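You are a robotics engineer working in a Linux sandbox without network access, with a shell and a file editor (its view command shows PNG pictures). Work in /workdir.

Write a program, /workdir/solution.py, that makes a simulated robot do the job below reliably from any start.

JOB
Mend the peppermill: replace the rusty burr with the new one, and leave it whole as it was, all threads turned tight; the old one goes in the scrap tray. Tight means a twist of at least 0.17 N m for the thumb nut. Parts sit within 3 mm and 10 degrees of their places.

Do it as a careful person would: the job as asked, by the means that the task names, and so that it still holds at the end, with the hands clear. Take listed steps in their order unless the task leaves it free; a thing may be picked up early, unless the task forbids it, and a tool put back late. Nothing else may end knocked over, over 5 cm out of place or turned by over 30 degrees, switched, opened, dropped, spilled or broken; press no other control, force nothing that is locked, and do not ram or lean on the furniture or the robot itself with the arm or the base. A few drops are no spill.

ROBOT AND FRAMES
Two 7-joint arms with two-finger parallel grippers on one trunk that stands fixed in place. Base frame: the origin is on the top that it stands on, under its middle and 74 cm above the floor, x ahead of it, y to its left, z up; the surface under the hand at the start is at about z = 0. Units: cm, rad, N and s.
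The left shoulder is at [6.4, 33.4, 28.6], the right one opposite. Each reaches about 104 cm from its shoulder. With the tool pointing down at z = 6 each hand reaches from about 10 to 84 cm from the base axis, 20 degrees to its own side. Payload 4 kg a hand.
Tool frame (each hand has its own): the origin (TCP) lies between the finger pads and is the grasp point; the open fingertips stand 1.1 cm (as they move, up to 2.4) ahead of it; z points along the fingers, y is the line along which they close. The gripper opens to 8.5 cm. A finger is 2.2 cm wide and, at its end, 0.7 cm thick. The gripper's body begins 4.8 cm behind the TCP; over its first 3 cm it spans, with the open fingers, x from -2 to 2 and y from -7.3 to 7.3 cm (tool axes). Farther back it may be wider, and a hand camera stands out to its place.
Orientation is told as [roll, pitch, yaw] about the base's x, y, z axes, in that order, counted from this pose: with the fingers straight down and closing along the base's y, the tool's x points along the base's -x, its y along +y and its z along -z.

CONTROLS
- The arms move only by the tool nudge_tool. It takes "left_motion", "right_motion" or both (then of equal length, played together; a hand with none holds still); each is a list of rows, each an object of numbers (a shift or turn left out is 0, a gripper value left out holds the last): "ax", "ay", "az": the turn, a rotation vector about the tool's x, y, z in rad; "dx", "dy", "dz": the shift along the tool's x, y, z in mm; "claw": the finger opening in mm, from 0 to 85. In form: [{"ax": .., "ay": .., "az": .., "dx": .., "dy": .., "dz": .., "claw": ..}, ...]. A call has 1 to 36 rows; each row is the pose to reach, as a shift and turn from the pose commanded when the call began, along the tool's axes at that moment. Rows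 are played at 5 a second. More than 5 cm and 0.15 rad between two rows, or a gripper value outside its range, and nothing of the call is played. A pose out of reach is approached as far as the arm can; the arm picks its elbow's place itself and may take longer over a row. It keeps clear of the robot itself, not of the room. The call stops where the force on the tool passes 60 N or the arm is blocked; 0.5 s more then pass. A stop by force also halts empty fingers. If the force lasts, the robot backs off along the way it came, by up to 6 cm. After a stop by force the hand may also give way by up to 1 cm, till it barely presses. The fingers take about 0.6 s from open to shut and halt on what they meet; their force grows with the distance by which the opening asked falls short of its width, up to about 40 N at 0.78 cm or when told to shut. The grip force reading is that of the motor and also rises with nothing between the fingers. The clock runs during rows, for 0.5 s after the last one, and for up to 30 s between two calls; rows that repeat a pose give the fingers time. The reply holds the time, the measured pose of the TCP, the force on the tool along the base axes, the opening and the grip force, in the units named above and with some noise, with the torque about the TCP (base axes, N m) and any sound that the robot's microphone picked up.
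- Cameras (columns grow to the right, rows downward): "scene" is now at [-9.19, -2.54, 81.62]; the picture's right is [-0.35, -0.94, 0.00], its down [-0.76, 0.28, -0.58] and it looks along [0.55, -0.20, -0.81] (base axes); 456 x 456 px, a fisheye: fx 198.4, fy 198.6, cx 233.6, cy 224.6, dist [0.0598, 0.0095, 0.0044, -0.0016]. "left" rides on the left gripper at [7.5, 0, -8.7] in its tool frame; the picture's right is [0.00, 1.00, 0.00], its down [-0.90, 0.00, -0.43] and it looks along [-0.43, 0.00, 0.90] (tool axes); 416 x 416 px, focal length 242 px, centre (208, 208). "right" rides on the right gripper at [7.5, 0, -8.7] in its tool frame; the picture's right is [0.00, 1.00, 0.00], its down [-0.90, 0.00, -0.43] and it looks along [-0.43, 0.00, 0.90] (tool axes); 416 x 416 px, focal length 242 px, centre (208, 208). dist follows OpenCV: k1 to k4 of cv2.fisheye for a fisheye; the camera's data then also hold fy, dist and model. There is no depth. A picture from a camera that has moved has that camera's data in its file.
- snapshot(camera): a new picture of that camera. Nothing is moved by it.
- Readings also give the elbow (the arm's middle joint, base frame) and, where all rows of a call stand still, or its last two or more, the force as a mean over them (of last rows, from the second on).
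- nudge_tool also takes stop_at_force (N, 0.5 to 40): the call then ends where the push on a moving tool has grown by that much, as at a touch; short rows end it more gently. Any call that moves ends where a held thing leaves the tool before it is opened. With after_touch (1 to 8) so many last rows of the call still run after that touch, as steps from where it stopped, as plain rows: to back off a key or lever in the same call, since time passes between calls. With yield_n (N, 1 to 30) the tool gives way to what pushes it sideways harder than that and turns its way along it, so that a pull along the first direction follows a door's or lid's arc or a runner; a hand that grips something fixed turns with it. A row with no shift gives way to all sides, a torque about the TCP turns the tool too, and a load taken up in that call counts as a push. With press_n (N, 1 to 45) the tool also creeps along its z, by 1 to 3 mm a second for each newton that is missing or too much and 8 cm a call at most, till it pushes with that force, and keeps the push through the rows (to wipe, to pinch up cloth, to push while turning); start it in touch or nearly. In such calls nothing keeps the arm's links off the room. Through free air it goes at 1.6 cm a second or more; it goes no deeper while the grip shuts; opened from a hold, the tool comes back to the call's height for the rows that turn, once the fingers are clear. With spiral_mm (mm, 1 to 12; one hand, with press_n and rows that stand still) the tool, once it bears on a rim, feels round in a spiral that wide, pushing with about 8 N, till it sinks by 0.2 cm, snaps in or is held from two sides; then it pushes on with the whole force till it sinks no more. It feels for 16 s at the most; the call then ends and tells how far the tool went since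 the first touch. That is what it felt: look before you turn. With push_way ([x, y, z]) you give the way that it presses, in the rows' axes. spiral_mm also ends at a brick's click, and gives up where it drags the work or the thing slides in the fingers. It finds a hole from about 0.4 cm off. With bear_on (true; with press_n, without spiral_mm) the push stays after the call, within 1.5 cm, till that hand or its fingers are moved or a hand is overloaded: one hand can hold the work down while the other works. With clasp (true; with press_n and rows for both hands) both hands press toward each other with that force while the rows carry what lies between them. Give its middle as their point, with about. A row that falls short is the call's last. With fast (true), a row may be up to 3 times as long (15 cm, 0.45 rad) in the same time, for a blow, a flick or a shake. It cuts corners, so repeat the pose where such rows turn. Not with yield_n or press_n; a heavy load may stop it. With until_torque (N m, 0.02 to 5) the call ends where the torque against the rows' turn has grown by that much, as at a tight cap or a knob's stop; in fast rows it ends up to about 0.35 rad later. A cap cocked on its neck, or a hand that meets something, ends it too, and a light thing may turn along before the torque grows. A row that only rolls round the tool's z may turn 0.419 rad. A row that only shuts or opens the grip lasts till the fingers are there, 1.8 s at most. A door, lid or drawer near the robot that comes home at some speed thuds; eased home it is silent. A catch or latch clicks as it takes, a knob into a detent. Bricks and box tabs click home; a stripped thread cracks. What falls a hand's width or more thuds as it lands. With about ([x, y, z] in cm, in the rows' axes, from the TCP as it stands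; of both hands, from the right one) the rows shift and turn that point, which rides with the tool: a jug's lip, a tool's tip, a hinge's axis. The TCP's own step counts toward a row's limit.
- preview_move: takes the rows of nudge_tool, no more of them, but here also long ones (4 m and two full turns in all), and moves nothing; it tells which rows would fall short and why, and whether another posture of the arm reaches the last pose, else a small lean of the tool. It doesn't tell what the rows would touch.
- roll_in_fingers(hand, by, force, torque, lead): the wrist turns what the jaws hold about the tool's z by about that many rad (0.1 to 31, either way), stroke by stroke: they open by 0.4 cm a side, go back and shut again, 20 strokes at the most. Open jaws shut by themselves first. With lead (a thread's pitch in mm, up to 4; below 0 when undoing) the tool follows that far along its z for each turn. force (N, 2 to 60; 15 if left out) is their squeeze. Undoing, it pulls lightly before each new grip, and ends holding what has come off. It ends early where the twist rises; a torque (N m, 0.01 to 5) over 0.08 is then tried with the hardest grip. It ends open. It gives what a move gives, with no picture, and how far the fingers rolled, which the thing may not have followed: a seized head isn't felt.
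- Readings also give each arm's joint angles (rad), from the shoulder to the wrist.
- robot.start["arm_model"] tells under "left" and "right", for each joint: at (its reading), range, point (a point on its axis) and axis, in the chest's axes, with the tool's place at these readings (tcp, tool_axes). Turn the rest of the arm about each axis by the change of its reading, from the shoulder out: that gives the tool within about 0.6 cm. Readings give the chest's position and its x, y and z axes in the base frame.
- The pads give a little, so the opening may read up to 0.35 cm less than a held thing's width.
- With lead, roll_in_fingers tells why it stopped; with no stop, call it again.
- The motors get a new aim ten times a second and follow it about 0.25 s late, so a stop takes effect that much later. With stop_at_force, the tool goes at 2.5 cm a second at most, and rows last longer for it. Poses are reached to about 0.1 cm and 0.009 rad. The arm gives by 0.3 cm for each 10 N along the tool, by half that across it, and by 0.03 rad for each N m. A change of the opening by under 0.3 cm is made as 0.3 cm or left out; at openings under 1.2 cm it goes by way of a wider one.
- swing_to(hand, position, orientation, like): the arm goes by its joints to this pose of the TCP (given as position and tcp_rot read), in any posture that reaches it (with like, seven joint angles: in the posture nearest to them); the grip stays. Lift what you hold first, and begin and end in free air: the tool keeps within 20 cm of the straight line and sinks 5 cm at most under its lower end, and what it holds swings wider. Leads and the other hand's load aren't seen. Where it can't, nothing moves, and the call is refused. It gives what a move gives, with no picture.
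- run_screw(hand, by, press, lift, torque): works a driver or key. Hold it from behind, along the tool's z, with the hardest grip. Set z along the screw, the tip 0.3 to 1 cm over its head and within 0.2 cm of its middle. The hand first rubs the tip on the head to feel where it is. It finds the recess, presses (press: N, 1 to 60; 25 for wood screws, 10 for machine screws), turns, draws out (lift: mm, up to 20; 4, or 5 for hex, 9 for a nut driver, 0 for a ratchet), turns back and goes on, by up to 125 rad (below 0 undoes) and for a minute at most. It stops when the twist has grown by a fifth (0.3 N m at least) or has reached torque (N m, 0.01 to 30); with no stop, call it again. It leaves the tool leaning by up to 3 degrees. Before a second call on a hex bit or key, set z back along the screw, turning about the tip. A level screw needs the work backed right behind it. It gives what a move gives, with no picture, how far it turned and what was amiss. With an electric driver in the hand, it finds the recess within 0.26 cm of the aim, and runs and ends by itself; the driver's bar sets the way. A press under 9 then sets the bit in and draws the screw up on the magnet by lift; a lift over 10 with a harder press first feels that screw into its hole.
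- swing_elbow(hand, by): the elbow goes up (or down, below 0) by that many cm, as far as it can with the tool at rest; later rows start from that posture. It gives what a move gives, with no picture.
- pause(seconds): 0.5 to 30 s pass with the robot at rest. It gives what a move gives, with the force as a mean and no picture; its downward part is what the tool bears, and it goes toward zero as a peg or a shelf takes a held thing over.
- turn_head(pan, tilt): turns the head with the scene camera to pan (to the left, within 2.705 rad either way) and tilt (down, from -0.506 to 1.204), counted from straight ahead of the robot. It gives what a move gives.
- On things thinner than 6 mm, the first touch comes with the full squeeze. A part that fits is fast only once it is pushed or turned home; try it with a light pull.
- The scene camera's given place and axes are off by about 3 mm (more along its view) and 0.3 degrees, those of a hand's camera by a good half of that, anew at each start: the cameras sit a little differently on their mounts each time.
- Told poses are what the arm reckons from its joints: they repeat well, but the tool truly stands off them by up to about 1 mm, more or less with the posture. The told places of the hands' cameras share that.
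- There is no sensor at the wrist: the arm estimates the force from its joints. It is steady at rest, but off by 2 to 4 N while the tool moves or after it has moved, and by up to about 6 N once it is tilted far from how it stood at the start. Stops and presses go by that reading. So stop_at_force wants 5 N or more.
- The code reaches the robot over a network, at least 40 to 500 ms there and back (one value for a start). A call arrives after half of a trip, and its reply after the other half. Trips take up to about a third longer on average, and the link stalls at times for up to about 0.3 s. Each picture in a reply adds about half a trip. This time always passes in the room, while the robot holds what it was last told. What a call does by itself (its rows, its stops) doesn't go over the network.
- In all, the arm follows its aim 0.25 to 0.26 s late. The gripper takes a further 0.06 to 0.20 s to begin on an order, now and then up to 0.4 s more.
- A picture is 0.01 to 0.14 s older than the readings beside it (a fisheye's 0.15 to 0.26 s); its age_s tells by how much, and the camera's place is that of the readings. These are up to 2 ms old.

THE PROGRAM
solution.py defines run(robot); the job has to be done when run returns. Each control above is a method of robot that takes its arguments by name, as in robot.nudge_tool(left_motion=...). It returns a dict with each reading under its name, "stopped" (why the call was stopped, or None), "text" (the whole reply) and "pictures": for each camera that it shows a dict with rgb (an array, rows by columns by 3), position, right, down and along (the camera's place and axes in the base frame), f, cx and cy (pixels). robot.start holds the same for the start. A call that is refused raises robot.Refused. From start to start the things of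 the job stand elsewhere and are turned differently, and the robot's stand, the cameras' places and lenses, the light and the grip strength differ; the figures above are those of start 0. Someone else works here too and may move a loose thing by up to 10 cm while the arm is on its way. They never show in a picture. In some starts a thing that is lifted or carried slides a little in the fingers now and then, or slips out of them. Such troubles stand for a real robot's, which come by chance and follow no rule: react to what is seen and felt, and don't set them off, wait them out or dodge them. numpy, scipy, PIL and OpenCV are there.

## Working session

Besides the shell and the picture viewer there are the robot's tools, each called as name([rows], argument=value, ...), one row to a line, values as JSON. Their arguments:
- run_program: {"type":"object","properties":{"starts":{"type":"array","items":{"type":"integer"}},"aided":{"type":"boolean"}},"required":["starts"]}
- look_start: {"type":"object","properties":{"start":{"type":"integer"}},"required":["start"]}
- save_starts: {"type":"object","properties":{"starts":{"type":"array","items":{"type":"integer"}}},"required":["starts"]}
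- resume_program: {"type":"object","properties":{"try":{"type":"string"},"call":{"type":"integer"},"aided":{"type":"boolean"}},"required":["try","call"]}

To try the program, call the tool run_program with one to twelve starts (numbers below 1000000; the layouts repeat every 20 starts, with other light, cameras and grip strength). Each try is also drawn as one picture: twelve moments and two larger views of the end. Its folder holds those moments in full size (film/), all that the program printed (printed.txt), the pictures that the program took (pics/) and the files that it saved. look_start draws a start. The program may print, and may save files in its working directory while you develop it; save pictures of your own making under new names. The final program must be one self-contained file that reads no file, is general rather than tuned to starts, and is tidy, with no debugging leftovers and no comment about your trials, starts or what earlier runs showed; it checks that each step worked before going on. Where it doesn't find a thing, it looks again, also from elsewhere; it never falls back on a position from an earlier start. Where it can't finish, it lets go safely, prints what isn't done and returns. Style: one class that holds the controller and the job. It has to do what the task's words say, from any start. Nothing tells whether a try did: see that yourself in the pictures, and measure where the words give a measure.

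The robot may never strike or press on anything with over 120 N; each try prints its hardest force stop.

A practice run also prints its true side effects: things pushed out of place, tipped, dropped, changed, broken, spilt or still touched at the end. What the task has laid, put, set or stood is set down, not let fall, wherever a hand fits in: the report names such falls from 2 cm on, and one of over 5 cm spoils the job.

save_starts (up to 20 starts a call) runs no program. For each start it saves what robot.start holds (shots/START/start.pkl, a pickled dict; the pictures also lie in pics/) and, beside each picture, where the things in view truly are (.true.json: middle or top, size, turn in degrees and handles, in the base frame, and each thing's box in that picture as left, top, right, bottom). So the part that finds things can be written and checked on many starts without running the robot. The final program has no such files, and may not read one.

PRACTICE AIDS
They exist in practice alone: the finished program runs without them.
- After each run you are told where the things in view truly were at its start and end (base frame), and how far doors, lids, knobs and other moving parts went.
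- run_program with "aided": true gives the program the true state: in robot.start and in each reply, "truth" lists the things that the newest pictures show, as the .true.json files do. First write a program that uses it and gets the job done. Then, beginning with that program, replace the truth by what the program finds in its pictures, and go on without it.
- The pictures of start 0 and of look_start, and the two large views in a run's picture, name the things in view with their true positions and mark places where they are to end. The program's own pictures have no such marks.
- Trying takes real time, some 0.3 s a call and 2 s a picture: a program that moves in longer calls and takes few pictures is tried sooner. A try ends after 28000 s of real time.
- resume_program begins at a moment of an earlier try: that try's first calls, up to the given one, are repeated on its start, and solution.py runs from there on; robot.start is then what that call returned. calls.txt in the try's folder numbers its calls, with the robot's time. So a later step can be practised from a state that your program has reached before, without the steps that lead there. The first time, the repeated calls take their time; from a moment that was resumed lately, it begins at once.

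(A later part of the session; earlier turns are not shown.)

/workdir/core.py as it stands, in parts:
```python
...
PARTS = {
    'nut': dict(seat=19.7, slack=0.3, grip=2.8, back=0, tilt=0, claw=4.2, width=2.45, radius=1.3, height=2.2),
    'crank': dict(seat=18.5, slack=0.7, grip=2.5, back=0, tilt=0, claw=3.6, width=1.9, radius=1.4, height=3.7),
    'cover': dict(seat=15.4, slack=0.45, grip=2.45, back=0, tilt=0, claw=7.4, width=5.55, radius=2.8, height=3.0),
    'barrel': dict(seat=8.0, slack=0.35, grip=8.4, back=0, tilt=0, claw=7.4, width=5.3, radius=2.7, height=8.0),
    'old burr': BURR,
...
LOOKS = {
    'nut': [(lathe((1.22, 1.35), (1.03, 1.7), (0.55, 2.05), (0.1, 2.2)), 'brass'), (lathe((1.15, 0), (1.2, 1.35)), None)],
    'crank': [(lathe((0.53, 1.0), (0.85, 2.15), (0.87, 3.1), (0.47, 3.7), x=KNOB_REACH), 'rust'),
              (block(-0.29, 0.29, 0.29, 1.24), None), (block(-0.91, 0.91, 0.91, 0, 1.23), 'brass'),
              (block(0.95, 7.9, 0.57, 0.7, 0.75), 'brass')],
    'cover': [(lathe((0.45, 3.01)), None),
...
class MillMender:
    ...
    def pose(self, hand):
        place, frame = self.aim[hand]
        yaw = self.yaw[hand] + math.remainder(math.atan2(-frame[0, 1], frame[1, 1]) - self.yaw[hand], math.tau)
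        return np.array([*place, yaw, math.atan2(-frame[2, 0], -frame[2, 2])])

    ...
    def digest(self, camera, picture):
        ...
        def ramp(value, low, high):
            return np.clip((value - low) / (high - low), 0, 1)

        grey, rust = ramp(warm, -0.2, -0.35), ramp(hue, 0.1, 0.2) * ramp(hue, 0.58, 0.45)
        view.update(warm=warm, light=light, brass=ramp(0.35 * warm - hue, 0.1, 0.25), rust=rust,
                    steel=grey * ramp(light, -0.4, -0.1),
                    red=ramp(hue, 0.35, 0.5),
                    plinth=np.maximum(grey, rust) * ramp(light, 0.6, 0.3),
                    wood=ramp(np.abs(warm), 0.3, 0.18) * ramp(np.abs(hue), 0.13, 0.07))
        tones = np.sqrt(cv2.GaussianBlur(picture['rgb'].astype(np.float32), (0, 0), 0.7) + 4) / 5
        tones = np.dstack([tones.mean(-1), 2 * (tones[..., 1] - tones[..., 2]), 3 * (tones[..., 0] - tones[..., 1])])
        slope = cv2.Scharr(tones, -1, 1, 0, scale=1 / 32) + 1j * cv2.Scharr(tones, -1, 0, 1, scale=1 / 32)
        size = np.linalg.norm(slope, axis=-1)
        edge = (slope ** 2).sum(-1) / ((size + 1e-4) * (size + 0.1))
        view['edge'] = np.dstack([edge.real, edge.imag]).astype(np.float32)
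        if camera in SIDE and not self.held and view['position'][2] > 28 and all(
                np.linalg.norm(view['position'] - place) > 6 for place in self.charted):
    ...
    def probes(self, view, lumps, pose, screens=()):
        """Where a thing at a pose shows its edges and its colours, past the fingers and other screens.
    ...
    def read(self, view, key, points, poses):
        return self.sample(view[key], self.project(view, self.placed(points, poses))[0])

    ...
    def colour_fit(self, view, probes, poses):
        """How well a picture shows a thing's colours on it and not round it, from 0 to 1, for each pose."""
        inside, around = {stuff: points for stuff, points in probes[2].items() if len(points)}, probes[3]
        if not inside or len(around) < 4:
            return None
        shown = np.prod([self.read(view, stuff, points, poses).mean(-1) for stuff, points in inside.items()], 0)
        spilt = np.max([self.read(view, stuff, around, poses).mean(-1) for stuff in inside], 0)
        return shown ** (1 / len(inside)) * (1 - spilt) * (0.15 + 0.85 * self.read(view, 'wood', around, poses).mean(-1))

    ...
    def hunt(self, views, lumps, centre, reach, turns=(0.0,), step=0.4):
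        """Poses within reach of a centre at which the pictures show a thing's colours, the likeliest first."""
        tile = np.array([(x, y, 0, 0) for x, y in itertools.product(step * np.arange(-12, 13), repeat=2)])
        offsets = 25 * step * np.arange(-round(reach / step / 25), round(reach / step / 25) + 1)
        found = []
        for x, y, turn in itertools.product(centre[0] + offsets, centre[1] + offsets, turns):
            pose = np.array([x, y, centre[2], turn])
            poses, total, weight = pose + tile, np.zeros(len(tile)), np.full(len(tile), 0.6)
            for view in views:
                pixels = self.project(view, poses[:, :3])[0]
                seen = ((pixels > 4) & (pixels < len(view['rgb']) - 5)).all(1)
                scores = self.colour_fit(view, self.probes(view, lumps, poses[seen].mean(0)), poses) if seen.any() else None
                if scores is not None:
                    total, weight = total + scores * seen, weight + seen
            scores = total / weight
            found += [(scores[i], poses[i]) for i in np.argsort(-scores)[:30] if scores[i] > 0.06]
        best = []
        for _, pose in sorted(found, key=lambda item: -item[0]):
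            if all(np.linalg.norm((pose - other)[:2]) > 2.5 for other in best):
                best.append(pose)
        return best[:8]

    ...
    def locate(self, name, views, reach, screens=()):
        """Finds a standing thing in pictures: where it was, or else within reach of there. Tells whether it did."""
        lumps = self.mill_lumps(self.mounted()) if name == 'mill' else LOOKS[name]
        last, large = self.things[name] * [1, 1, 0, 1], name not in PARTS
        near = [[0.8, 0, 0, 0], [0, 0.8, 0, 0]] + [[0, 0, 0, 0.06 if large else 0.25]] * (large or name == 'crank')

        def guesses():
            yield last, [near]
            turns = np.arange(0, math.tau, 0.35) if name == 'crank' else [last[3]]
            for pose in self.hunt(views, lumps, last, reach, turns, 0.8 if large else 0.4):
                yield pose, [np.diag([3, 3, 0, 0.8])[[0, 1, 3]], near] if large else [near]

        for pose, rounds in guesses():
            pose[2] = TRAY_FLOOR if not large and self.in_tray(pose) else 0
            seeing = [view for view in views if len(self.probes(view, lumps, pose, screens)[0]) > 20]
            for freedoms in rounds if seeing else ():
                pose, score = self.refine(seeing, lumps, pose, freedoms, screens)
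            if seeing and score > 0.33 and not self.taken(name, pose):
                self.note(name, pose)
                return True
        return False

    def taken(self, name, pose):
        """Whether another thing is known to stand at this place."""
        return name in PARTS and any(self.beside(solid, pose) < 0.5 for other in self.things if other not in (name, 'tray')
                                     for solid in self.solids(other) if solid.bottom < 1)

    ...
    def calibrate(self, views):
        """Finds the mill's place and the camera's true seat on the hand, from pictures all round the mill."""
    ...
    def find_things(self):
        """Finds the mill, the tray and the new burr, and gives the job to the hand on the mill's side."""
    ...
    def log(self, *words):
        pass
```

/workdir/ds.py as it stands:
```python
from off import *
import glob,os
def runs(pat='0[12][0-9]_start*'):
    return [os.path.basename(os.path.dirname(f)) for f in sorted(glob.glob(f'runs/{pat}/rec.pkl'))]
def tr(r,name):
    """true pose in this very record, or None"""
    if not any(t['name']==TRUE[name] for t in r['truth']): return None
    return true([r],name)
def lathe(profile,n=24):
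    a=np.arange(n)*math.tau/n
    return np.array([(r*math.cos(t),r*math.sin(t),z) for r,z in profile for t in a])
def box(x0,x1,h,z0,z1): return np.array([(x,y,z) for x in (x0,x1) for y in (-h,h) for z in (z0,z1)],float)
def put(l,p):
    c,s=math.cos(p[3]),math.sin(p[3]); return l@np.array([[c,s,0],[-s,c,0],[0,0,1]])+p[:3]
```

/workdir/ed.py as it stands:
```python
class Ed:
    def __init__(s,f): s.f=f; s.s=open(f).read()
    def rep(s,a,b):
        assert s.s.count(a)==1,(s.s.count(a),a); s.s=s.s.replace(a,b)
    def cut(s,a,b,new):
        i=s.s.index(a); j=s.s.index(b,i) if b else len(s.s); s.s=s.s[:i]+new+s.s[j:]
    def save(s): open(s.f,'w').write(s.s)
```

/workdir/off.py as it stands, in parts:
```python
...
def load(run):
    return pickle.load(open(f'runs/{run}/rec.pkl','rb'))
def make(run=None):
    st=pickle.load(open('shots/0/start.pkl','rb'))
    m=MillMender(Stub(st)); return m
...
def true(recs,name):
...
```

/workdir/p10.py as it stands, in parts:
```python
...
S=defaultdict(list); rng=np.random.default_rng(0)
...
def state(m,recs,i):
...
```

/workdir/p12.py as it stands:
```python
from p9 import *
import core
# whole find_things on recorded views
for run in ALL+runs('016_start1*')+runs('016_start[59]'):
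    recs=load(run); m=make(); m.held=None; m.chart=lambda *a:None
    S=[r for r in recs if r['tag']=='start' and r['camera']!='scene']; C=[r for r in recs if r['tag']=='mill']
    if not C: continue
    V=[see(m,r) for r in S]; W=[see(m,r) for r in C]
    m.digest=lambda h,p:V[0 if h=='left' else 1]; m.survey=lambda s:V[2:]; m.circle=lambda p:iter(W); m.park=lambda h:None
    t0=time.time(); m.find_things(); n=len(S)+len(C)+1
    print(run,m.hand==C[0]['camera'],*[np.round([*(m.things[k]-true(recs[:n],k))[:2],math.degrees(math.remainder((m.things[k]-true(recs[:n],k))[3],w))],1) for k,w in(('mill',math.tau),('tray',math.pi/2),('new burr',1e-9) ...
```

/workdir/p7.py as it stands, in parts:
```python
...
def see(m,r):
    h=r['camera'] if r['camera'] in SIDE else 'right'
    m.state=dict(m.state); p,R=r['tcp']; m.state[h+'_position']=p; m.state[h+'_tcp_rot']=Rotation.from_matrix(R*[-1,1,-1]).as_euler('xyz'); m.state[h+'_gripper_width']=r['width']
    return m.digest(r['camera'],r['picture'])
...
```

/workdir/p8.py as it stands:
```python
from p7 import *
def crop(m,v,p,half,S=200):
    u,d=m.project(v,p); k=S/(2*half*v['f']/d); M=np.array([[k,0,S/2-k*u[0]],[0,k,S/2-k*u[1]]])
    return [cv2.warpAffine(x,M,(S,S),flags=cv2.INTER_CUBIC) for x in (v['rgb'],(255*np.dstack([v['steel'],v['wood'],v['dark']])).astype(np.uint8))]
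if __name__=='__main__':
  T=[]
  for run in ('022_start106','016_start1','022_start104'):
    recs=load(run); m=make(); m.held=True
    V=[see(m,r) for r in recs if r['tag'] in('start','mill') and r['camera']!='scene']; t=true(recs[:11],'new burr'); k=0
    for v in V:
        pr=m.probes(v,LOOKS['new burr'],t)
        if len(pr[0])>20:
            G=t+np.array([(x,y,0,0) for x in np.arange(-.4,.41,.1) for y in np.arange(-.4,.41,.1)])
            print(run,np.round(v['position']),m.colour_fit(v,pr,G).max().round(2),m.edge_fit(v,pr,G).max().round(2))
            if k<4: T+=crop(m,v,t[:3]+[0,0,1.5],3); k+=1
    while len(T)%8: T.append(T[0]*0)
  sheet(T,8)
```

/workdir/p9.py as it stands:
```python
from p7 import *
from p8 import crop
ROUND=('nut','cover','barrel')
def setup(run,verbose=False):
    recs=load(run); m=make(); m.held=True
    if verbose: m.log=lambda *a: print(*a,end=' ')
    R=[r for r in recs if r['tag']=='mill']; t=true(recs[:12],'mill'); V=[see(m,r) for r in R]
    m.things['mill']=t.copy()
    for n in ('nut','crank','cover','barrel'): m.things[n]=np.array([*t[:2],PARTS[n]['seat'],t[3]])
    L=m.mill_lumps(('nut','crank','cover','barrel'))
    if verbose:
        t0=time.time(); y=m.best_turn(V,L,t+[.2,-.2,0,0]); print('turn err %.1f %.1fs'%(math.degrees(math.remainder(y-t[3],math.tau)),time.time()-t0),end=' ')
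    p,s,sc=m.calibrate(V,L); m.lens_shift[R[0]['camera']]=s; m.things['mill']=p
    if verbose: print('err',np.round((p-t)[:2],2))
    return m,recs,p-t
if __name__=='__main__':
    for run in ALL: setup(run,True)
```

```bash
cd /workdir && python - <<'E'
from ed import Ed
e=Ed('core.py')
e.rep("self.read(view, 'wood', around, poses)","self.read(view, 'ground', around, poses)")
e.rep("wood=ramp(np.abs(warm), 0.3, 0.18) * ramp(np.abs(hue), 0.13, 0.07))","ground=np.maximum(ramp(np.abs(warm), 0.3, 0.18) * ramp(np.abs(hue), 0.13, 0.07), ramp(hue, 0.35, 0.5)))")
e.rep("""            if seeing and score > 0.33 and not self.taken(name, pose):
""","""            if not seeing:
                continue
            colour = np.mean([self.colour_fit(view, self.probes(view, lumps, pose, screens), pose[None]) or 0 for view in seeing])
            self.log('  locate', name, np.round(pose, 2), len(seeing), round(score, 2), round(colour, 2))
            if score > 0.33 and colour > 0.08 and not self.taken(name, pose):
""")
e.rep("pose[None]) or 0 for","pose[None])[0] for")
e.rep("""        if not inside or len(around) < 4:
            return None""","""        if not inside or len(around) < 4:
            return np.zeros(len(poses))""")
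e.rep("""                scores = self.colour_fit(view, self.probes(view, lumps, poses[seen].mean(0)), poses) if seen.any() else None
                if scores is not None:
                    total, weight = total + scores * seen, weight + seen""","""                probes = seen.any() and self.probes(view, lumps, poses[seen].mean(0))
                if probes and len(probes[0]) > 8:
                    total, weight = total + self.colour_fit(view, probes, poses) * seen, weight + seen""")
e.save()
e=Ed('p12.py')
e.rep("t0=time.time(); m.find_things(); n=","""t0=time.time(); m.log=lambda *a:print('   ',*a[:1],*a[1:]) if a[0]!='CAL' and (a[3+1]>0.2 or a[1]=='mill') else 0
    try: m.find_things()
    except RuntimeError as e: print(run,e); continue
    n=""")
e.save()
E
python p12.py
```

```text
      locate mill [44.7   0.8   0.   -0.06] 6 0.02 0.0
      locate mill [55.06 36.18  0.   -0.  ] 4 0.46 0.36
      locate mill [54.93 36.11  0.    0.02] 4 0.44 0.55
      locate tray [54.1  37.08  0.    3.17] 8 0.25 0.0
      locate tray [37.78 41.48  0.    3.8 ] 8 0.71 0.54
      locate new burr [50.   50.84  0.    3.15] 7 0.58 0.96
022_start102 True [-0.1  0.1  0.2] [-0.2  0.2  0.5] [-0.2  0.1 -0. ] 7.2s
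      locate mill [44.1   0.48  0.   -0.01] 6 0.02 0.0
      locate mill [54.82 35.87  0.    0.01] 4 0.48 0.29
      locate mill [54.8  35.87  0.    0.  ] 4 0.47 0.49
      locate tray [53.88 36.54  0.    3.14] 8 0.25 0.0
      locate tray [36.64 35.6   0.    3.7 ] 8 0.65 0.49
      locate new burr [23.21 40.82  0.    3.14] 3 0.62 0.8
022_start103 True [-0.2 -0.2 -0.1] [-0.4 -0.2  0.1] [-0.2 -0.3  0. ] 7.3s
      locate mill [44.1   0.08  0.   -0.07] 6 0.1 0.03
      locate mill [ 50.22 -21.     0.    -0.02] 4 0.45 0.31
      locate mill [ 50.21 -20.93   0.     0.  ] 4 0.4 0.31
      locate tray [ 49.43 -21.78   0.     0.  ] 8 0.29 0.0
      locate tray [ 80.66 -32.41   0.    -0.6 ] 5 0.69 0.53
      locate new burr [ 59.17 -32.     0.     0.  ] 7 0.45 0.81
022_start104 True [0.2 0.1 0.2] [1.1 0.2 0.4] [0.5 0.1 0. ] 7.5s
      locate mill [45.9   0.79  0.    0.04] 6 0.05 0.03
      locate mill [ 55.11 -15.79   0.     0.  ] 3 0.51 0.3
      locate mill [ 54.95 -16.05   0.    -0.02] 4 0.37 0.39
      locate tray [ 54.04 -16.83   0.     0.01] 7 0.26 0.0
      locate tray [ 82.5  -26.62   0.     0.45] 5 0.68 0.49
      locate new burr [ 64.73 -28.1    0.    -0.  ] 7 0.37 0.73
022_start106 True [-0.2 -0.  -0.1] [ 0.4  0.1 -0.1] [-0.1  0.1 -0. ] 7.2s
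      locate mill [44.58 -0.03  0.   -0.03] 5 0.02 0.0
      locate mill [54.85 35.96  0.   -0.01] 4 0.52 0.31
      locate mill [54.93 36.06  0.    0.01] 4 0.49 0.42
      locate tray [53.97 36.87  0.    3.17] 8 0.29 0.0
      locate tray [35.85 43.03  0.    2.77] 8 0.71 0.5
      locate new burr [33.87 32.27  0.    3.14] 8 0.56 0.75
022_start110 True [-0.1  0.  -0. ] [-0.2  0.1 -0.2] [-0.   0.1 -0. ] 7.1s
      locate mill [43.98  0.25  0.    0.03] 6 0.02 0.0
      locate mill [55.18 35.99  0.    0.02] 4 0.48 0.33
      locate mill [55.08 35.94  0.   -0.01] 4 0.5 0.5
      locate tray [54.26 37.02  0.    3.15] 8 0.27 0.0
      locate tray [27.78 43.78  0.    2.55] 5 0.71 0.57
      locate new burr [45.07 38.57  0.    3.14] 8 0.51 0.6
022_start111 True [ 0.1 -0.  -0.1] [-0.  -0.1 -0.6] [ 0.2 -0.  -0. ] 7.2s
      locate mill [43.99 -0.88  0.    0.06] 6 0.02 0.0
      locate mill [13.87  5.    0.    0.01] 3 0.46 0.29
      locate mill [13.8   5.03  0.    0.03] 4 0.37 0.52
      locate tray [14.65  5.78  0.    4.72] 7 0.28 0.0
      locate tray [ 10.18 -13.22   0.     4.81] 7 0.62 0.42
      locate new burr [ 2.79 10.21  0.    4.71] 5 0.46 0.69
022_start117 True [-0.1 -0.   0. ] [-0.2 -0.2  0.5] [-0.  0.  0.] 7.3s
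      locate mill [45.86 -0.64  0.    0.01] 6 0.03 0.01
      locate mill [14.03  4.86  0.   -0.  ] 2 0.49 0.23
      locate mill [14.06  4.81  0.   -0.  ] 4 0.48 0.42
      locate tray [14.81  3.83  0.    4.69] 6 0.28 0.0
      locate tray [19.83 -9.85  0.    5.4 ] 6 0.68 0.53
      locate new burr [  2.6  -21.78   0.     4.71] 3 0.55 0.79
022_start118 True [ 0.  -0.2 -0.3] [ 0.  -0.2 -0.6] [ 0.1 -0.1 -0. ] 6.7s
      locate mill [44.45 -0.59  0.    0.04] 5 0.01 0.0
      locate mill [54.97 36.13  0.    0.  ] 4 0.45 0.26
      locate mill [54.99 35.92  0.   -0.01] 4 0.37 0.5
      locate tray [54.08 36.73  0.    3.14] 8 0.24 0.0
      locate tray [31.97 34.65  0.    2.56] 8 0.61 0.51
      locate new burr [45.06 45.21  0.    3.14] 7 0.47 0.81
019_start21 True [-0.  -0.1  0. ] [-0.2  0.1  0.5] [-0.  0. -0.] 7.0s
      locate mill [45.8   0.4   0.   -0.02] 6 -0.01 0.03
      locate mill [ 55.   -15.86   0.     0.  ] 3 0.53 0.28
      locate mill [ 54.88 -15.94   0.    -0.01] 4 0.45 0.39
      locate tray [ 53.97 -15.06   0.    -0.01] 7 0.29 0.0
      locate tray [ 89.34 -12.64   0.    -0.53] 5 0.67 0.46
      locate new burr [68.49 -7.87  0.    0.  ] 7 0.51 0.77
019_start25 True [-0.1  0.   0.1] [ 0.2  0.3 -1.2] [-0.1  0.  -0. ] 7.0s
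      locate mill [45.06  1.08  0.   -0.06] 5 0.02 0.0
      locate mill [55.08 36.1   0.   -0.04] 4 0.41 0.34
      locate mill [54.98 36.12  0.    0.01] 4 0.45 0.48
      locate tray [54.06 37.06  0.    3.16] 8 0.27 0.0
      locate tray [31.19 38.    0.    3.17] 8 0.67 0.55
      locate new burr [22.28 42.82  0.    3.14] 3 0.56 0.49
019_start29 True [-0.   0.1  0. ] [-0.2  0.1 -0.3] [-0.   0.1 -0. ] 7.0s
      locate mill [45.31  0.45  0.   -0.08] 6 0.13 0.06
      locate mill [ 49.93 -21.06   0.    -0.  ] 4 0.57 0.33
      locate mill [ 49.93 -21.01   0.    -0.  ] 4 0.52 0.39
      locate tray [ 49.05 -20.1    0.     0.01] 8 0.34 0.0
      locate tray [ 82.59 -15.24   0.     0.33] 4 0.71 0.53
      locate new burr [ 63.03 -22.32   0.    -0.  ] 7 0.62 0.85
016_start0 True [-0.1 -0.  -0.3] [ 0.4 -0.  -0.2] [-0.1 -0.1  0. ] 7.1s
      locate mill [45.24 -0.67  0.    0.03] 6 0.03 0.0
      locate mill [13.82  4.97  0.   -0.01] 4 0.46 0.26
      locate mill [14.06  4.97  0.    0.02] 4 0.33 0.38
      locate mill [13.95  4.77  0.    0.06] 4 0.33 0.4
      locate mill [13.94  4.77  0.    0.05] 4 0.33 0.4
      locate mill [13.94  4.78  0.    0.05] 4 0.33 0.4
      locate mill [28.81 16.56  0.   -0.19] 4 0.17 0.16
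      locate mill [26.84 16.64  0.   -0.14] 4 0.14 0.04
      locate mill [25.69 18.27  0.    0.42] 4 0.09 0.06
      locate mill [28.81 16.57  0.   -0.19] 4 0.17 0.16
016_start7 the mill is not to be found
      locate mill [44.43 -0.71  0.    0.04] 6 0.01 0.0
      locate mill [55.03 35.99  0.   -0.  ] 4 0.33 0.27
      locate mill [55.08 36.12  0.   -0.01] 4 0.33 0.31
      locate mill [55.07 36.12  0.   -0.01] 4 0.33 0.31
      locate mill [55.08 36.11  0.   -0.01] 4 0.33 0.31
      locate mill [55.08 36.12  0.   -0.01] 4 0.33 0.31
      locate mill [74.26 27.09  0.    0.12] 4 0.15 0.05
      locate mill [74.13 28.65  0.    0.75] 4 0.1 0.03
016_start1 the mill is not to be found
      locate mill [44.28  0.72  0.   -0.05] 5 0.03 0.0
      locate mill [55.12 36.12  0.   -0.02] 4 0.46 0.33
      locate mill [54.96 36.05  0.   -0.01] 4 0.48 0.56
      locate tray [54.22 36.89  0.    3.18] 8 0.27 0.0
      locate tray [33.41 52.5   0.    3.46] 5 0.71 0.56
      locate new burr [40.59 38.04  0.    3.14] 8 0.58 0.75
016_start13 True [-0.   0.  -0.1] [-0.2  0.2  0.3] [-0.1  0.  -0. ] 7.1s
      locate mill [45.64 -1.08  0.    0.04] 6 0.04 0.0
      locate mill [14.02  5.02  0.    0.02] 4 0.56 0.23
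      locate mill [13.95  5.12  0.   -0.  ] 4 0.49 0.38
      locate tray [14.83  6.01  0.    4.72] 7 0.28 0.0
      locate tray [ 10.27 -12.95   0.     4.79] 6 0.67 0.47
      locate new burr [ 2.84 10.25  0.    4.71] 5 0.62 0.81
016_start17 True [-0.   0.1 -0. ] [-0.1  0.1 -0.7] [0. 0. 0.] 6.9s
      locate mill [45.78 -0.65  0.    0.05] 6 0.02 0.0
      locate mill [14.03  4.94  0.    0.04] 3 0.48 0.28
      locate mill [14.14  5.14  0.   -0.02] 4 0.37 0.41
      locate tray [14.7   4.13  0.    4.7 ] 7 0.24 0.0
      locate tray [20.02 -9.55  0.    5.41] 7 0.63 0.44
      locate new burr [  2.73 -21.64   0.     4.71] 3 0.4 0.73
016_start18 True [0.1 0.1 0.1] [ 0.2  0.  -0.1] [0.2 0.1 0. ] 6.9s
      locate mill [45.97  1.02  0.    0.04] 6 0.0 0.04
      locate mill [ 55.12 -16.24   0.     0.  ] 3 0.54 0.34
      locate mill [ 55.09 -16.11   0.     0.01] 4 0.45 0.35
      locate tray [ 54.24 -15.32   0.     0.  ] 7 0.29 0.0
      locate tray [ 89.62 -12.88   0.    -0.51] 5 0.68 0.41
      locate new burr [68.67 -8.05  0.    0.  ] 7 0.51 0.8
016_start5 True [ 0.1 -0.1  0.2] [ 0.5  0.  -0.3] [ 0.1 -0.1  0. ] 7.1s
      locate mill [44.48  0.75  0.   -0.02] 6 0.02 0.0
      locate mill [54.92 36.05  0.    0.  ] 4 0.44 0.31
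      locate mill [54.97 36.    0.   -0.01] 4 0.4 0.4
      locate tray [54.11 37.06  0.    3.16] 8 0.26 0.0
      locate tray [31.3  38.03  0.    3.16] 8 0.7 0.55
      locate new burr [22.26 42.64  0.    3.14] 3 0.5 0.71
016_start9 True [-0.   0.  -0.1] [-0.1  0.1 -0.9] [-0.  -0.1  0. ] 7.1s
```

```bash
cd /workdir && python - <<'E'
from ed import Ed
e=Ed('core.py')
e.rep("if score > 0.33 and colour > 0.08 and","if score > (0.25 if large else 0.3) and colour > 0.12 and")
e.save()
E
cat > p13.py <<'E'
from p10 import *
import sys
for run in sys.argv[1:]:
    m,recs,off=setup(run); m.held=None; m.chart=lambda *a:None
    for i,r in enumerate(recs):
        if not r['tag'].startswith('spot'): continue
        v=see(m,r); m.things={'mill':true(recs[:i+1],'mill'),'tray':true(recs[:i+1],'tray')}; state(m,recs,i); T={k:x.copy() for k,x in m.things.items()}
        for n in PARTS:
            m.things={k:x.copy() for k,x in T.items()}; m.things[n]=np.array([*r['tcp'][0][:2]+[2,1.5],0,0.]); L=[]
            m.log=lambda *a:L.append(a)
            ok=m.locate(n,[v],20); d=np.linalg.norm((m.things[n]-T[n])[:2])
            vis=T[n][2]<5 and len(m.probes(v,LOOKS[n],T[n])[0])>0.9*len(m.probes(dict(v,fingers=[],rgb=np.zeros((1416,1)),cx=v['cx']+500,cy=v['cy']+500),LOOKS[n],T[n])[0]) and np.abs(T[n][:2]-r['tcp'][0][:2]).max()<20
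            if ok and (d>0.8 or T[n][2]>5): print(run,i,r['tag'],'FALSE',n,L[-1][2:],'true',np.round(T[n],1))
            elif not ok and vis: print(run,i,r['tag'],'miss',n,np.round(T[n],1),'cam',np.round(v['position']),[x[4:] for x in L if np.linalg.norm(x[2][:2]-T[n][:2])<1.5])
            elif ok: S[n].append(L[-1][4:])
for n in S: print(n,len(S[n]),np.percentile(S[n],[0,10,50],axis=0).T.round(2).tolist())
E
(python p13.py 022_start102 022_start106 019_start21 > /tmp/a.txt &  python p13.py 022_start117 022_start104 019_start25 > /tmp/b.txt; wait); cat /tmp/a.txt /tmp/b.txt | sed 's/np.float64//g; s/array//g'
```

```text
Traceback (most recent call last):
  File "/workdir/p13.py", line 4, in <module>
    m,recs,off=setup(run); m.held=None; m.chart=lambda *a:None
               ~~~~~^^^^^
  File "/workdir/p9.py", line 13, in setup
    p,s,sc=m.calibrate(V,L); m.lens_shift[R[0]['camera']]=s; m.things['mill']=p
           ~~~~~~~~~~~^^^^^
TypeError: MillMender.calibrate() takes 2 positional arguments but 3 were given
Traceback (most recent call last):
  File "/workdir/p13.py", line 4, in <module>
    m,recs,off=setup(run); m.held=None; m.chart=lambda *a:None
               ~~~~~^^^^^
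  File "/workdir/p9.py", line 13, in setup
    p,s,sc=m.calibrate(V,L); m.lens_shift[R[0]['camera']]=s; m.things['mill']=p
           ~~~~~~~~~~~^^^^^
TypeError: MillMender.calibrate() takes 2 positional arguments but 3 were given
```

```bash
cd /workdir && cat > p9.py <<'E'
from p7 import *
from p8 import crop
def setup(run):
    recs=load(run); m=make(); m.chart=lambda *a:None
    R=[r for r in recs if r['tag']=='mill']; t=true(recs[:12],'mill'); V=[see(m,r) for r in R]
    m.things['mill']=t.copy(); m.hand=R[0]['camera']
    for n in ('nut','crank','cover','barrel'): m.things[n]=np.array([*t[:2],PARTS[n]['seat'],t[3]])
    m.calibrate(V)
    return m,recs,m.things['mill']-t
E
(python p13.py 022_start102 022_start106 019_start21 > /tmp/a.txt &  python p13.py 022_start117 022_start104 019_start25 > /tmp/b.txt; wait); cat /tmp/a.txt /tmp/b.txt | sed 's/np.float64//g; s/array//g'
```

```text
022_start102 18 spot cover FALSE cover (([73.83, 20.67,  0.  ,  0.  ]), 1, (0.36), np.float32(0.14)) true [55.  36.  15.4 -3.1]
022_start102 24 spot old burr FALSE cover (([73.66, 19.35,  0.  ,  0.  ]), 1, (0.34), np.float32(0.21)) true [71.3 38.3  0.   1.9]
022_start102 29 spot new burr FALSE crank (([58.78, 50.06,  0.  ,  0.82]), 1, (0.35), np.float32(0.47)) true [64.  55.1  0.  -2.4]
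022_start102 29 spot new burr FALSE old burr (([37.66, 40.45,  0.  ,  0.  ]), 1, (0.66), np.float32(0.92)) true [38.  41.2  0.4 -3.1]
022_start102 36 spot barrel miss crank [64.  55.1  0.  -2.4] cam [62. 39. 36.] [((0.16), np.float32(0.47))]
022_start102 49 spot nut miss old burr [38.  41.2  0.4 -3.1] cam [58. 30. 37.] [((0.19), np.float32(0.18))]
022_start106 11 spot nut FALSE old burr (([ 79.18, -22.72,   0.  ,   0.  ]), 1, (0.3), np.float32(0.24)) true [ 55.  -16.    8.7   0. ]
022_start106 14 spot crank miss nut [ 40.1 -15.6   0.    0.3] cam [ 63. -16.  37.] []
022_start106 18 spot cover miss crank [ 50.9 -32.4   0.    0. ] cam [ 62. -13.  36.] [((0.12), np.float32(0.0))]
022_start106 18 spot cover FALSE old burr (([ 77.83, -25.49,   0.  ,   0.  ]), 1, (0.5), np.float32(0.16)) true [ 55.  -16.    8.7   0. ]
022_start106 29 spot new burr FALSE old burr (([ 83.26, -26.02,   0.  ,   0.  ]), 1, (0.59), np.float32(0.82)) true [ 82.2 -26.7   0.4  -1.2]
022_start106 33 spot new burr FALSE cover (([43.93,  5.7 ,  0.  ,  0.  ]), 1, (0.36), np.float32(0.2)) true [ 42.5 -26.4   0.   -0.4]
022_start106 36 spot barrel miss nut [ 40.1 -15.6   0.    0.3] cam [ 62. -16.  36.] []
022_start106 36 spot barrel miss crank [ 50.9 -32.4   0.    0. ] cam [ 62. -16.  36.] [((0.18), np.float32(0.0))]
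022_start106 39 spot cover miss crank [ 50.9 -32.4   0.    0. ] cam [ 62. -13.  36.] [((0.12), np.float32(0.0)), ((0.05), np.float32(0.0))]
022_start106 39 spot cover FALSE cover (([42.2 ,  3.09,  0.  ,  0.  ]), 1, (0.32), np.float32(0.16)) true [ 55.1 -16.   15.4   0. ]
022_start106 39 spot cover FALSE old burr (([ 77.68, -25.35,   0.  ,   0.  ]), 1, (0.48), np.float32(0.29)) true [ 82.2 -26.7   0.4  -1.2]
022_start106 43 spot crank miss nut [ 40.1 -15.6   0.    0.3] cam [ 63. -16.  37.] []
022_start106 43 spot crank FALSE new burr (([ 62.4 , -16.23,   0.  ,   0.  ]), 1, (0.46), np.float32(0.31)) true [ 55.1 -16.    8.7   2. ]
022_start106 49 spot nut FALSE cover (([ 45.46, -14.67,   0.  ,   0.  ]), 1, (0.33), np.float32(0.26)) true [ 55.1 -15.9  15.4   0. ]
022_start106 49 spot nut FALSE new burr (([ 62.55, -15.29,   0.  ,   0.  ]), 1, (0.47), np.float32(0.55)) true [ 55.1 -16.    8.7   2. ]
019_start21 24 spot old burr miss crank [54.4 53.9  0.  -3.1] cam [59. 26. 30.] []
019_start21 29 spot new burr FALSE old burr (([31.86, 33.42,  0.  ,  0.  ]), 1, (0.65), np.float32(0.6)) true [32.2 34.5  0.4 -2.4]
019_start21 32 spot new burr FALSE old burr (([32.28, 33.47,  0.  ,  0.  ]), 1, (0.66), np.float32(0.77)) true [32.2 34.5  0.4 -2.4]
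019_start21 52 spot nut FALSE cover (([52.56, 44.82,  0.  ,  0.  ]), 1, (0.57), np.float32(0.28)) true [55.  36.  15.4  3.1]
new burr 18 [[0.52, 0.57, 0.66], [0.63, 0.76, 1.0]]
nut 38 [[0.48, 0.54, 0.61], [0.81, 0.84, 0.94]]
crank 17 [[0.43, 0.49, 0.57], [0.25, 0.31, 0.48]]
cover 19 [[0.61, 0.62, 0.66], [0.88, 0.89, 0.97]]
barrel 9 [[0.62, 0.63, 0.66], [0.32, 0.5, 0.91]]
old burr 10 [[0.58, 0.61, 0.64], [0.44, 0.48, 0.66]]
022_start117 18 spot cover miss crank [-3.2 22.8  0.   0. ] cam [ 7.  2. 36.] [((0.14), np.float32(0.26))]
022_start117 20 spot cover FALSE crank (([-2.97, 24.83,  0.  ,  6.01]), 1, (0.34), np.float32(0.12)) true [-3.2 22.8  0.   0. ]
022_start117 20 spot cover miss new burr [ 2.8 10.2  0.  -1.1] cam [25. 34. 18.] []
022_start117 23 spot barrel FALSE cover (([36.51, 24.89,  0.  ,  0.  ]), 1, (0.42), np.float32(0.12)) true [19.6 28.8  0.   2. ]
022_start117 29 spot new burr FALSE old burr (([13.78, -9.47,  0.  ,  0.  ]), 1, (0.33), np.float32(0.25)) true [ 10.4 -13.    0.4  -2.4]
022_start117 33 spot new burr FALSE cover (([33.37,  5.42,  0.  ,  0.  ]), 1, (0.49), np.float32(0.35)) true [19.6 28.8  0.   2. ]
022_start117 37 spot cover FALSE crank (([-2.92, 24.82,  0.  ,  6.02]), 1, (0.33), np.float32(0.13)) true [-3.2 22.8  0.   0. ]
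022_start117 39 spot cover miss crank [-3.2 22.8  0.   0. ] cam [ 7.  2. 36.] [((0.25), np.float32(0.33))]
022_start117 39 spot cover FALSE cover (([37.95, 25.73,  0.  ,  0.  ]), 1, (0.35), np.float32(0.24)) true [14.   5.  15.4 -1.6]
022_start117 40 spot crank FALSE nut (([16.57, 19.52,  0.  ,  0.  ]), 1, (0.31), np.float32(0.75)) true [18.4 19.2  0.   2.8]
022_start117 49 spot nut FALSE cover (([6.3, 8.9, 0. , 0. ]), 1, (0.41), np.float32(0.2)) true [14.   5.1 15.4 -1.6]
022_start117 49 spot nut FALSE old burr (([ 5.35, -7.84,  0.  ,  0.  ]), 1, (0.32), np.float32(0.24)) true [ 10.4 -13.    0.4  -2.4]
022_start104 17 spot crank miss crank [ 66.5 -20.4   0.    0. ] cam [ 74. -20.  19.] []
022_start104 21 spot barrel miss nut [ 46.  -39.5   0.   -0.4] cam [ 56. -15.  36.] []
022_start104 21 spot barrel FALSE crank (([ 68.97, -19.92,   0.  ,  -0.07]), 1, (0.41), np.float32(0.7)) true [ 66.5 -20.4   0.    0. ]
022_start104 21 spot barrel FALSE old burr (([ 75.35, -33.53,   0.  ,   0.  ]), 1, (0.49), np.float32(0.34)) true [ 50.  -21.    8.7   0. ]
022_start104 29 spot new burr miss new burr [ 61.3 -37.    0.   -1.6] cam [ 62. -43.  12.] []
022_start104 31 spot new burr FALSE barrel (([ 35.01, -21.07,   0.  ,   0.  ]), 1, (0.38), np.float32(0.61)) true [ 34.  -20.4   0.   -0.8]
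022_start104 39 spot barrel FALSE barrel (([40.3 , -1.24,  0.  ,  0.  ]), 1, (0.39), np.float32(0.13)) true [ 50. -21.   8.   0.]
022_start104 43 spot crank miss crank [ 66.5 -20.4   0.    0. ] cam [ 74. -20.  19.] []
022_start104 46 spot crank FALSE cover (([39.12, -2.46,  0.  ,  0.  ]), 1, (0.33), np.float32(0.15)) true [ 50.  -21.   15.4   0. ]
022_start104 46 spot crank FALSE new burr (([ 57.58, -20.9 ,   0.  ,   0.  ]), 1, (0.42), np.float32(0.35)) true [ 50.  -20.9   8.7  -0.8]
022_start104 47 spot nut FALSE cover (([ 24.62, -20.36,   0.  ,   0.  ]), 1, (0.3), np.float32(0.18)) true [ 50.  -21.   15.4   0. ]
022_start104 52 spot nut FALSE cover (([ 47.88, -12.62,   0.  ,   0.  ]), 1, (0.36), np.float32(0.13)) true [ 50.  -21.   15.4   0. ]
019_start25 14 spot crank miss nut [ 42.4 -26.4   0.   -0. ] cam [ 62. -16.  37.] []
019_start25 14 spot crank FALSE cover (([45.1 ,  3.73,  0.  ,  0.  ]), 1, (0.44), np.float32(0.16)) true [ 55.  -16.   15.4   0. ]
019_start25 17 spot crank FALSE crank (([ 60.35, -22.88,   0.  ,   1.57]), 1, (0.34), np.float32(0.35)) true [ 67.8 -24.    0.    0. ]
019_start25 18 spot cover miss nut [ 42.4 -26.4   0.   -0. ] cam [ 62. -13.  36.] []
019_start25 18 spot cover FALSE cover (([45.  ,  3.44,  0.  ,  0.  ]), 1, (0.39), np.float32(0.15)) true [ 55.  -16.   15.4   0. ]
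019_start25 27 spot old burr FALSE cover (([43.84,  7.13,  0.  ,  0.  ]), 1, (0.36), np.float32(0.2)) true [ 54.4 -32.5   0.    0.5]
019_start25 32 spot new burr miss new burr [68.6 -7.9  0.  -1.4] cam [ 66. -19.  12.] [((0.05), np.float32(0.33))]
019_start25 36 spot new burr FALSE cover (([44.85,  7.49,  0.  ,  0.  ]), 1, (0.32), np.float32(0.19)) true [ 54.4 -32.5   0.    0.5]
019_start25 39 spot barrel miss nut [ 42.4 -26.4   0.   -0. ] cam [ 62. -16.  36.] []
019_start25 42 spot cover FALSE cover (([45.04,  3.43,  0.  ,  0.  ]), 1, (0.4), np.float32(0.14)) true [ 55.  -16.1  15.4   0. ]
019_start25 43 spot crank FALSE crank (([ 60.42, -22.83,   0.  ,   1.57]), 1, (0.32), np.float32(0.36)) true [ 67.8 -24.    0.    0. ]
019_start25 46 spot crank miss nut [ 42.4 -26.4   0.   -0. ] cam [ 62. -16.  37.] []
019_start25 46 spot crank FALSE cover (([45.12,  3.72,  0.  ,  0.  ]), 1, (0.44), np.float32(0.17)) true [ 55.  -16.1  15.4   0. ]
019_start25 46 spot crank FALSE new burr (([ 62.59, -15.8 ,   0.  ,   0.  ]), 1, (0.41), np.float32(0.48)) true [ 54.9 -16.    8.7  -0.8]
019_start25 47 spot nut FALSE nut (([ 41.79, -26.65,   0.  ,   0.  ]), 1, (0.62), np.float32(0.99)) true [ 39.1 -28.3   0.   -0. ]
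019_start25 47 spot nut FALSE old burr (([ 38.89, -41.35,   0.  ,   0.  ]), 1, (0.37), np.float32(0.15)) true [ 89.1 -13.    0.4  -1.6]
019_start25 55 spot nut FALSE cover (([45.84,  5.44,  0.  ,  0.  ]), 1, (0.4), np.float32(0.12)) true [ 55.  -16.2  15.4   0. ]
new burr 16 [[0.57, 0.62, 0.68], [0.73, 0.79, 1.0]]
nut 34 [[0.39, 0.58, 0.63], [0.47, 0.89, 0.95]]
crank 15 [[0.32, 0.52, 0.55], [0.2, 0.33, 0.43]]
cover 19 [[0.66, 0.67, 0.69], [0.61, 0.84, 0.97]]
barrel 10 [[0.63, 0.63, 0.68], [0.75, 0.78, 0.88]]
old burr 7 [[0.55, 0.56, 0.62], [0.27, 0.33, 0.48]]
```

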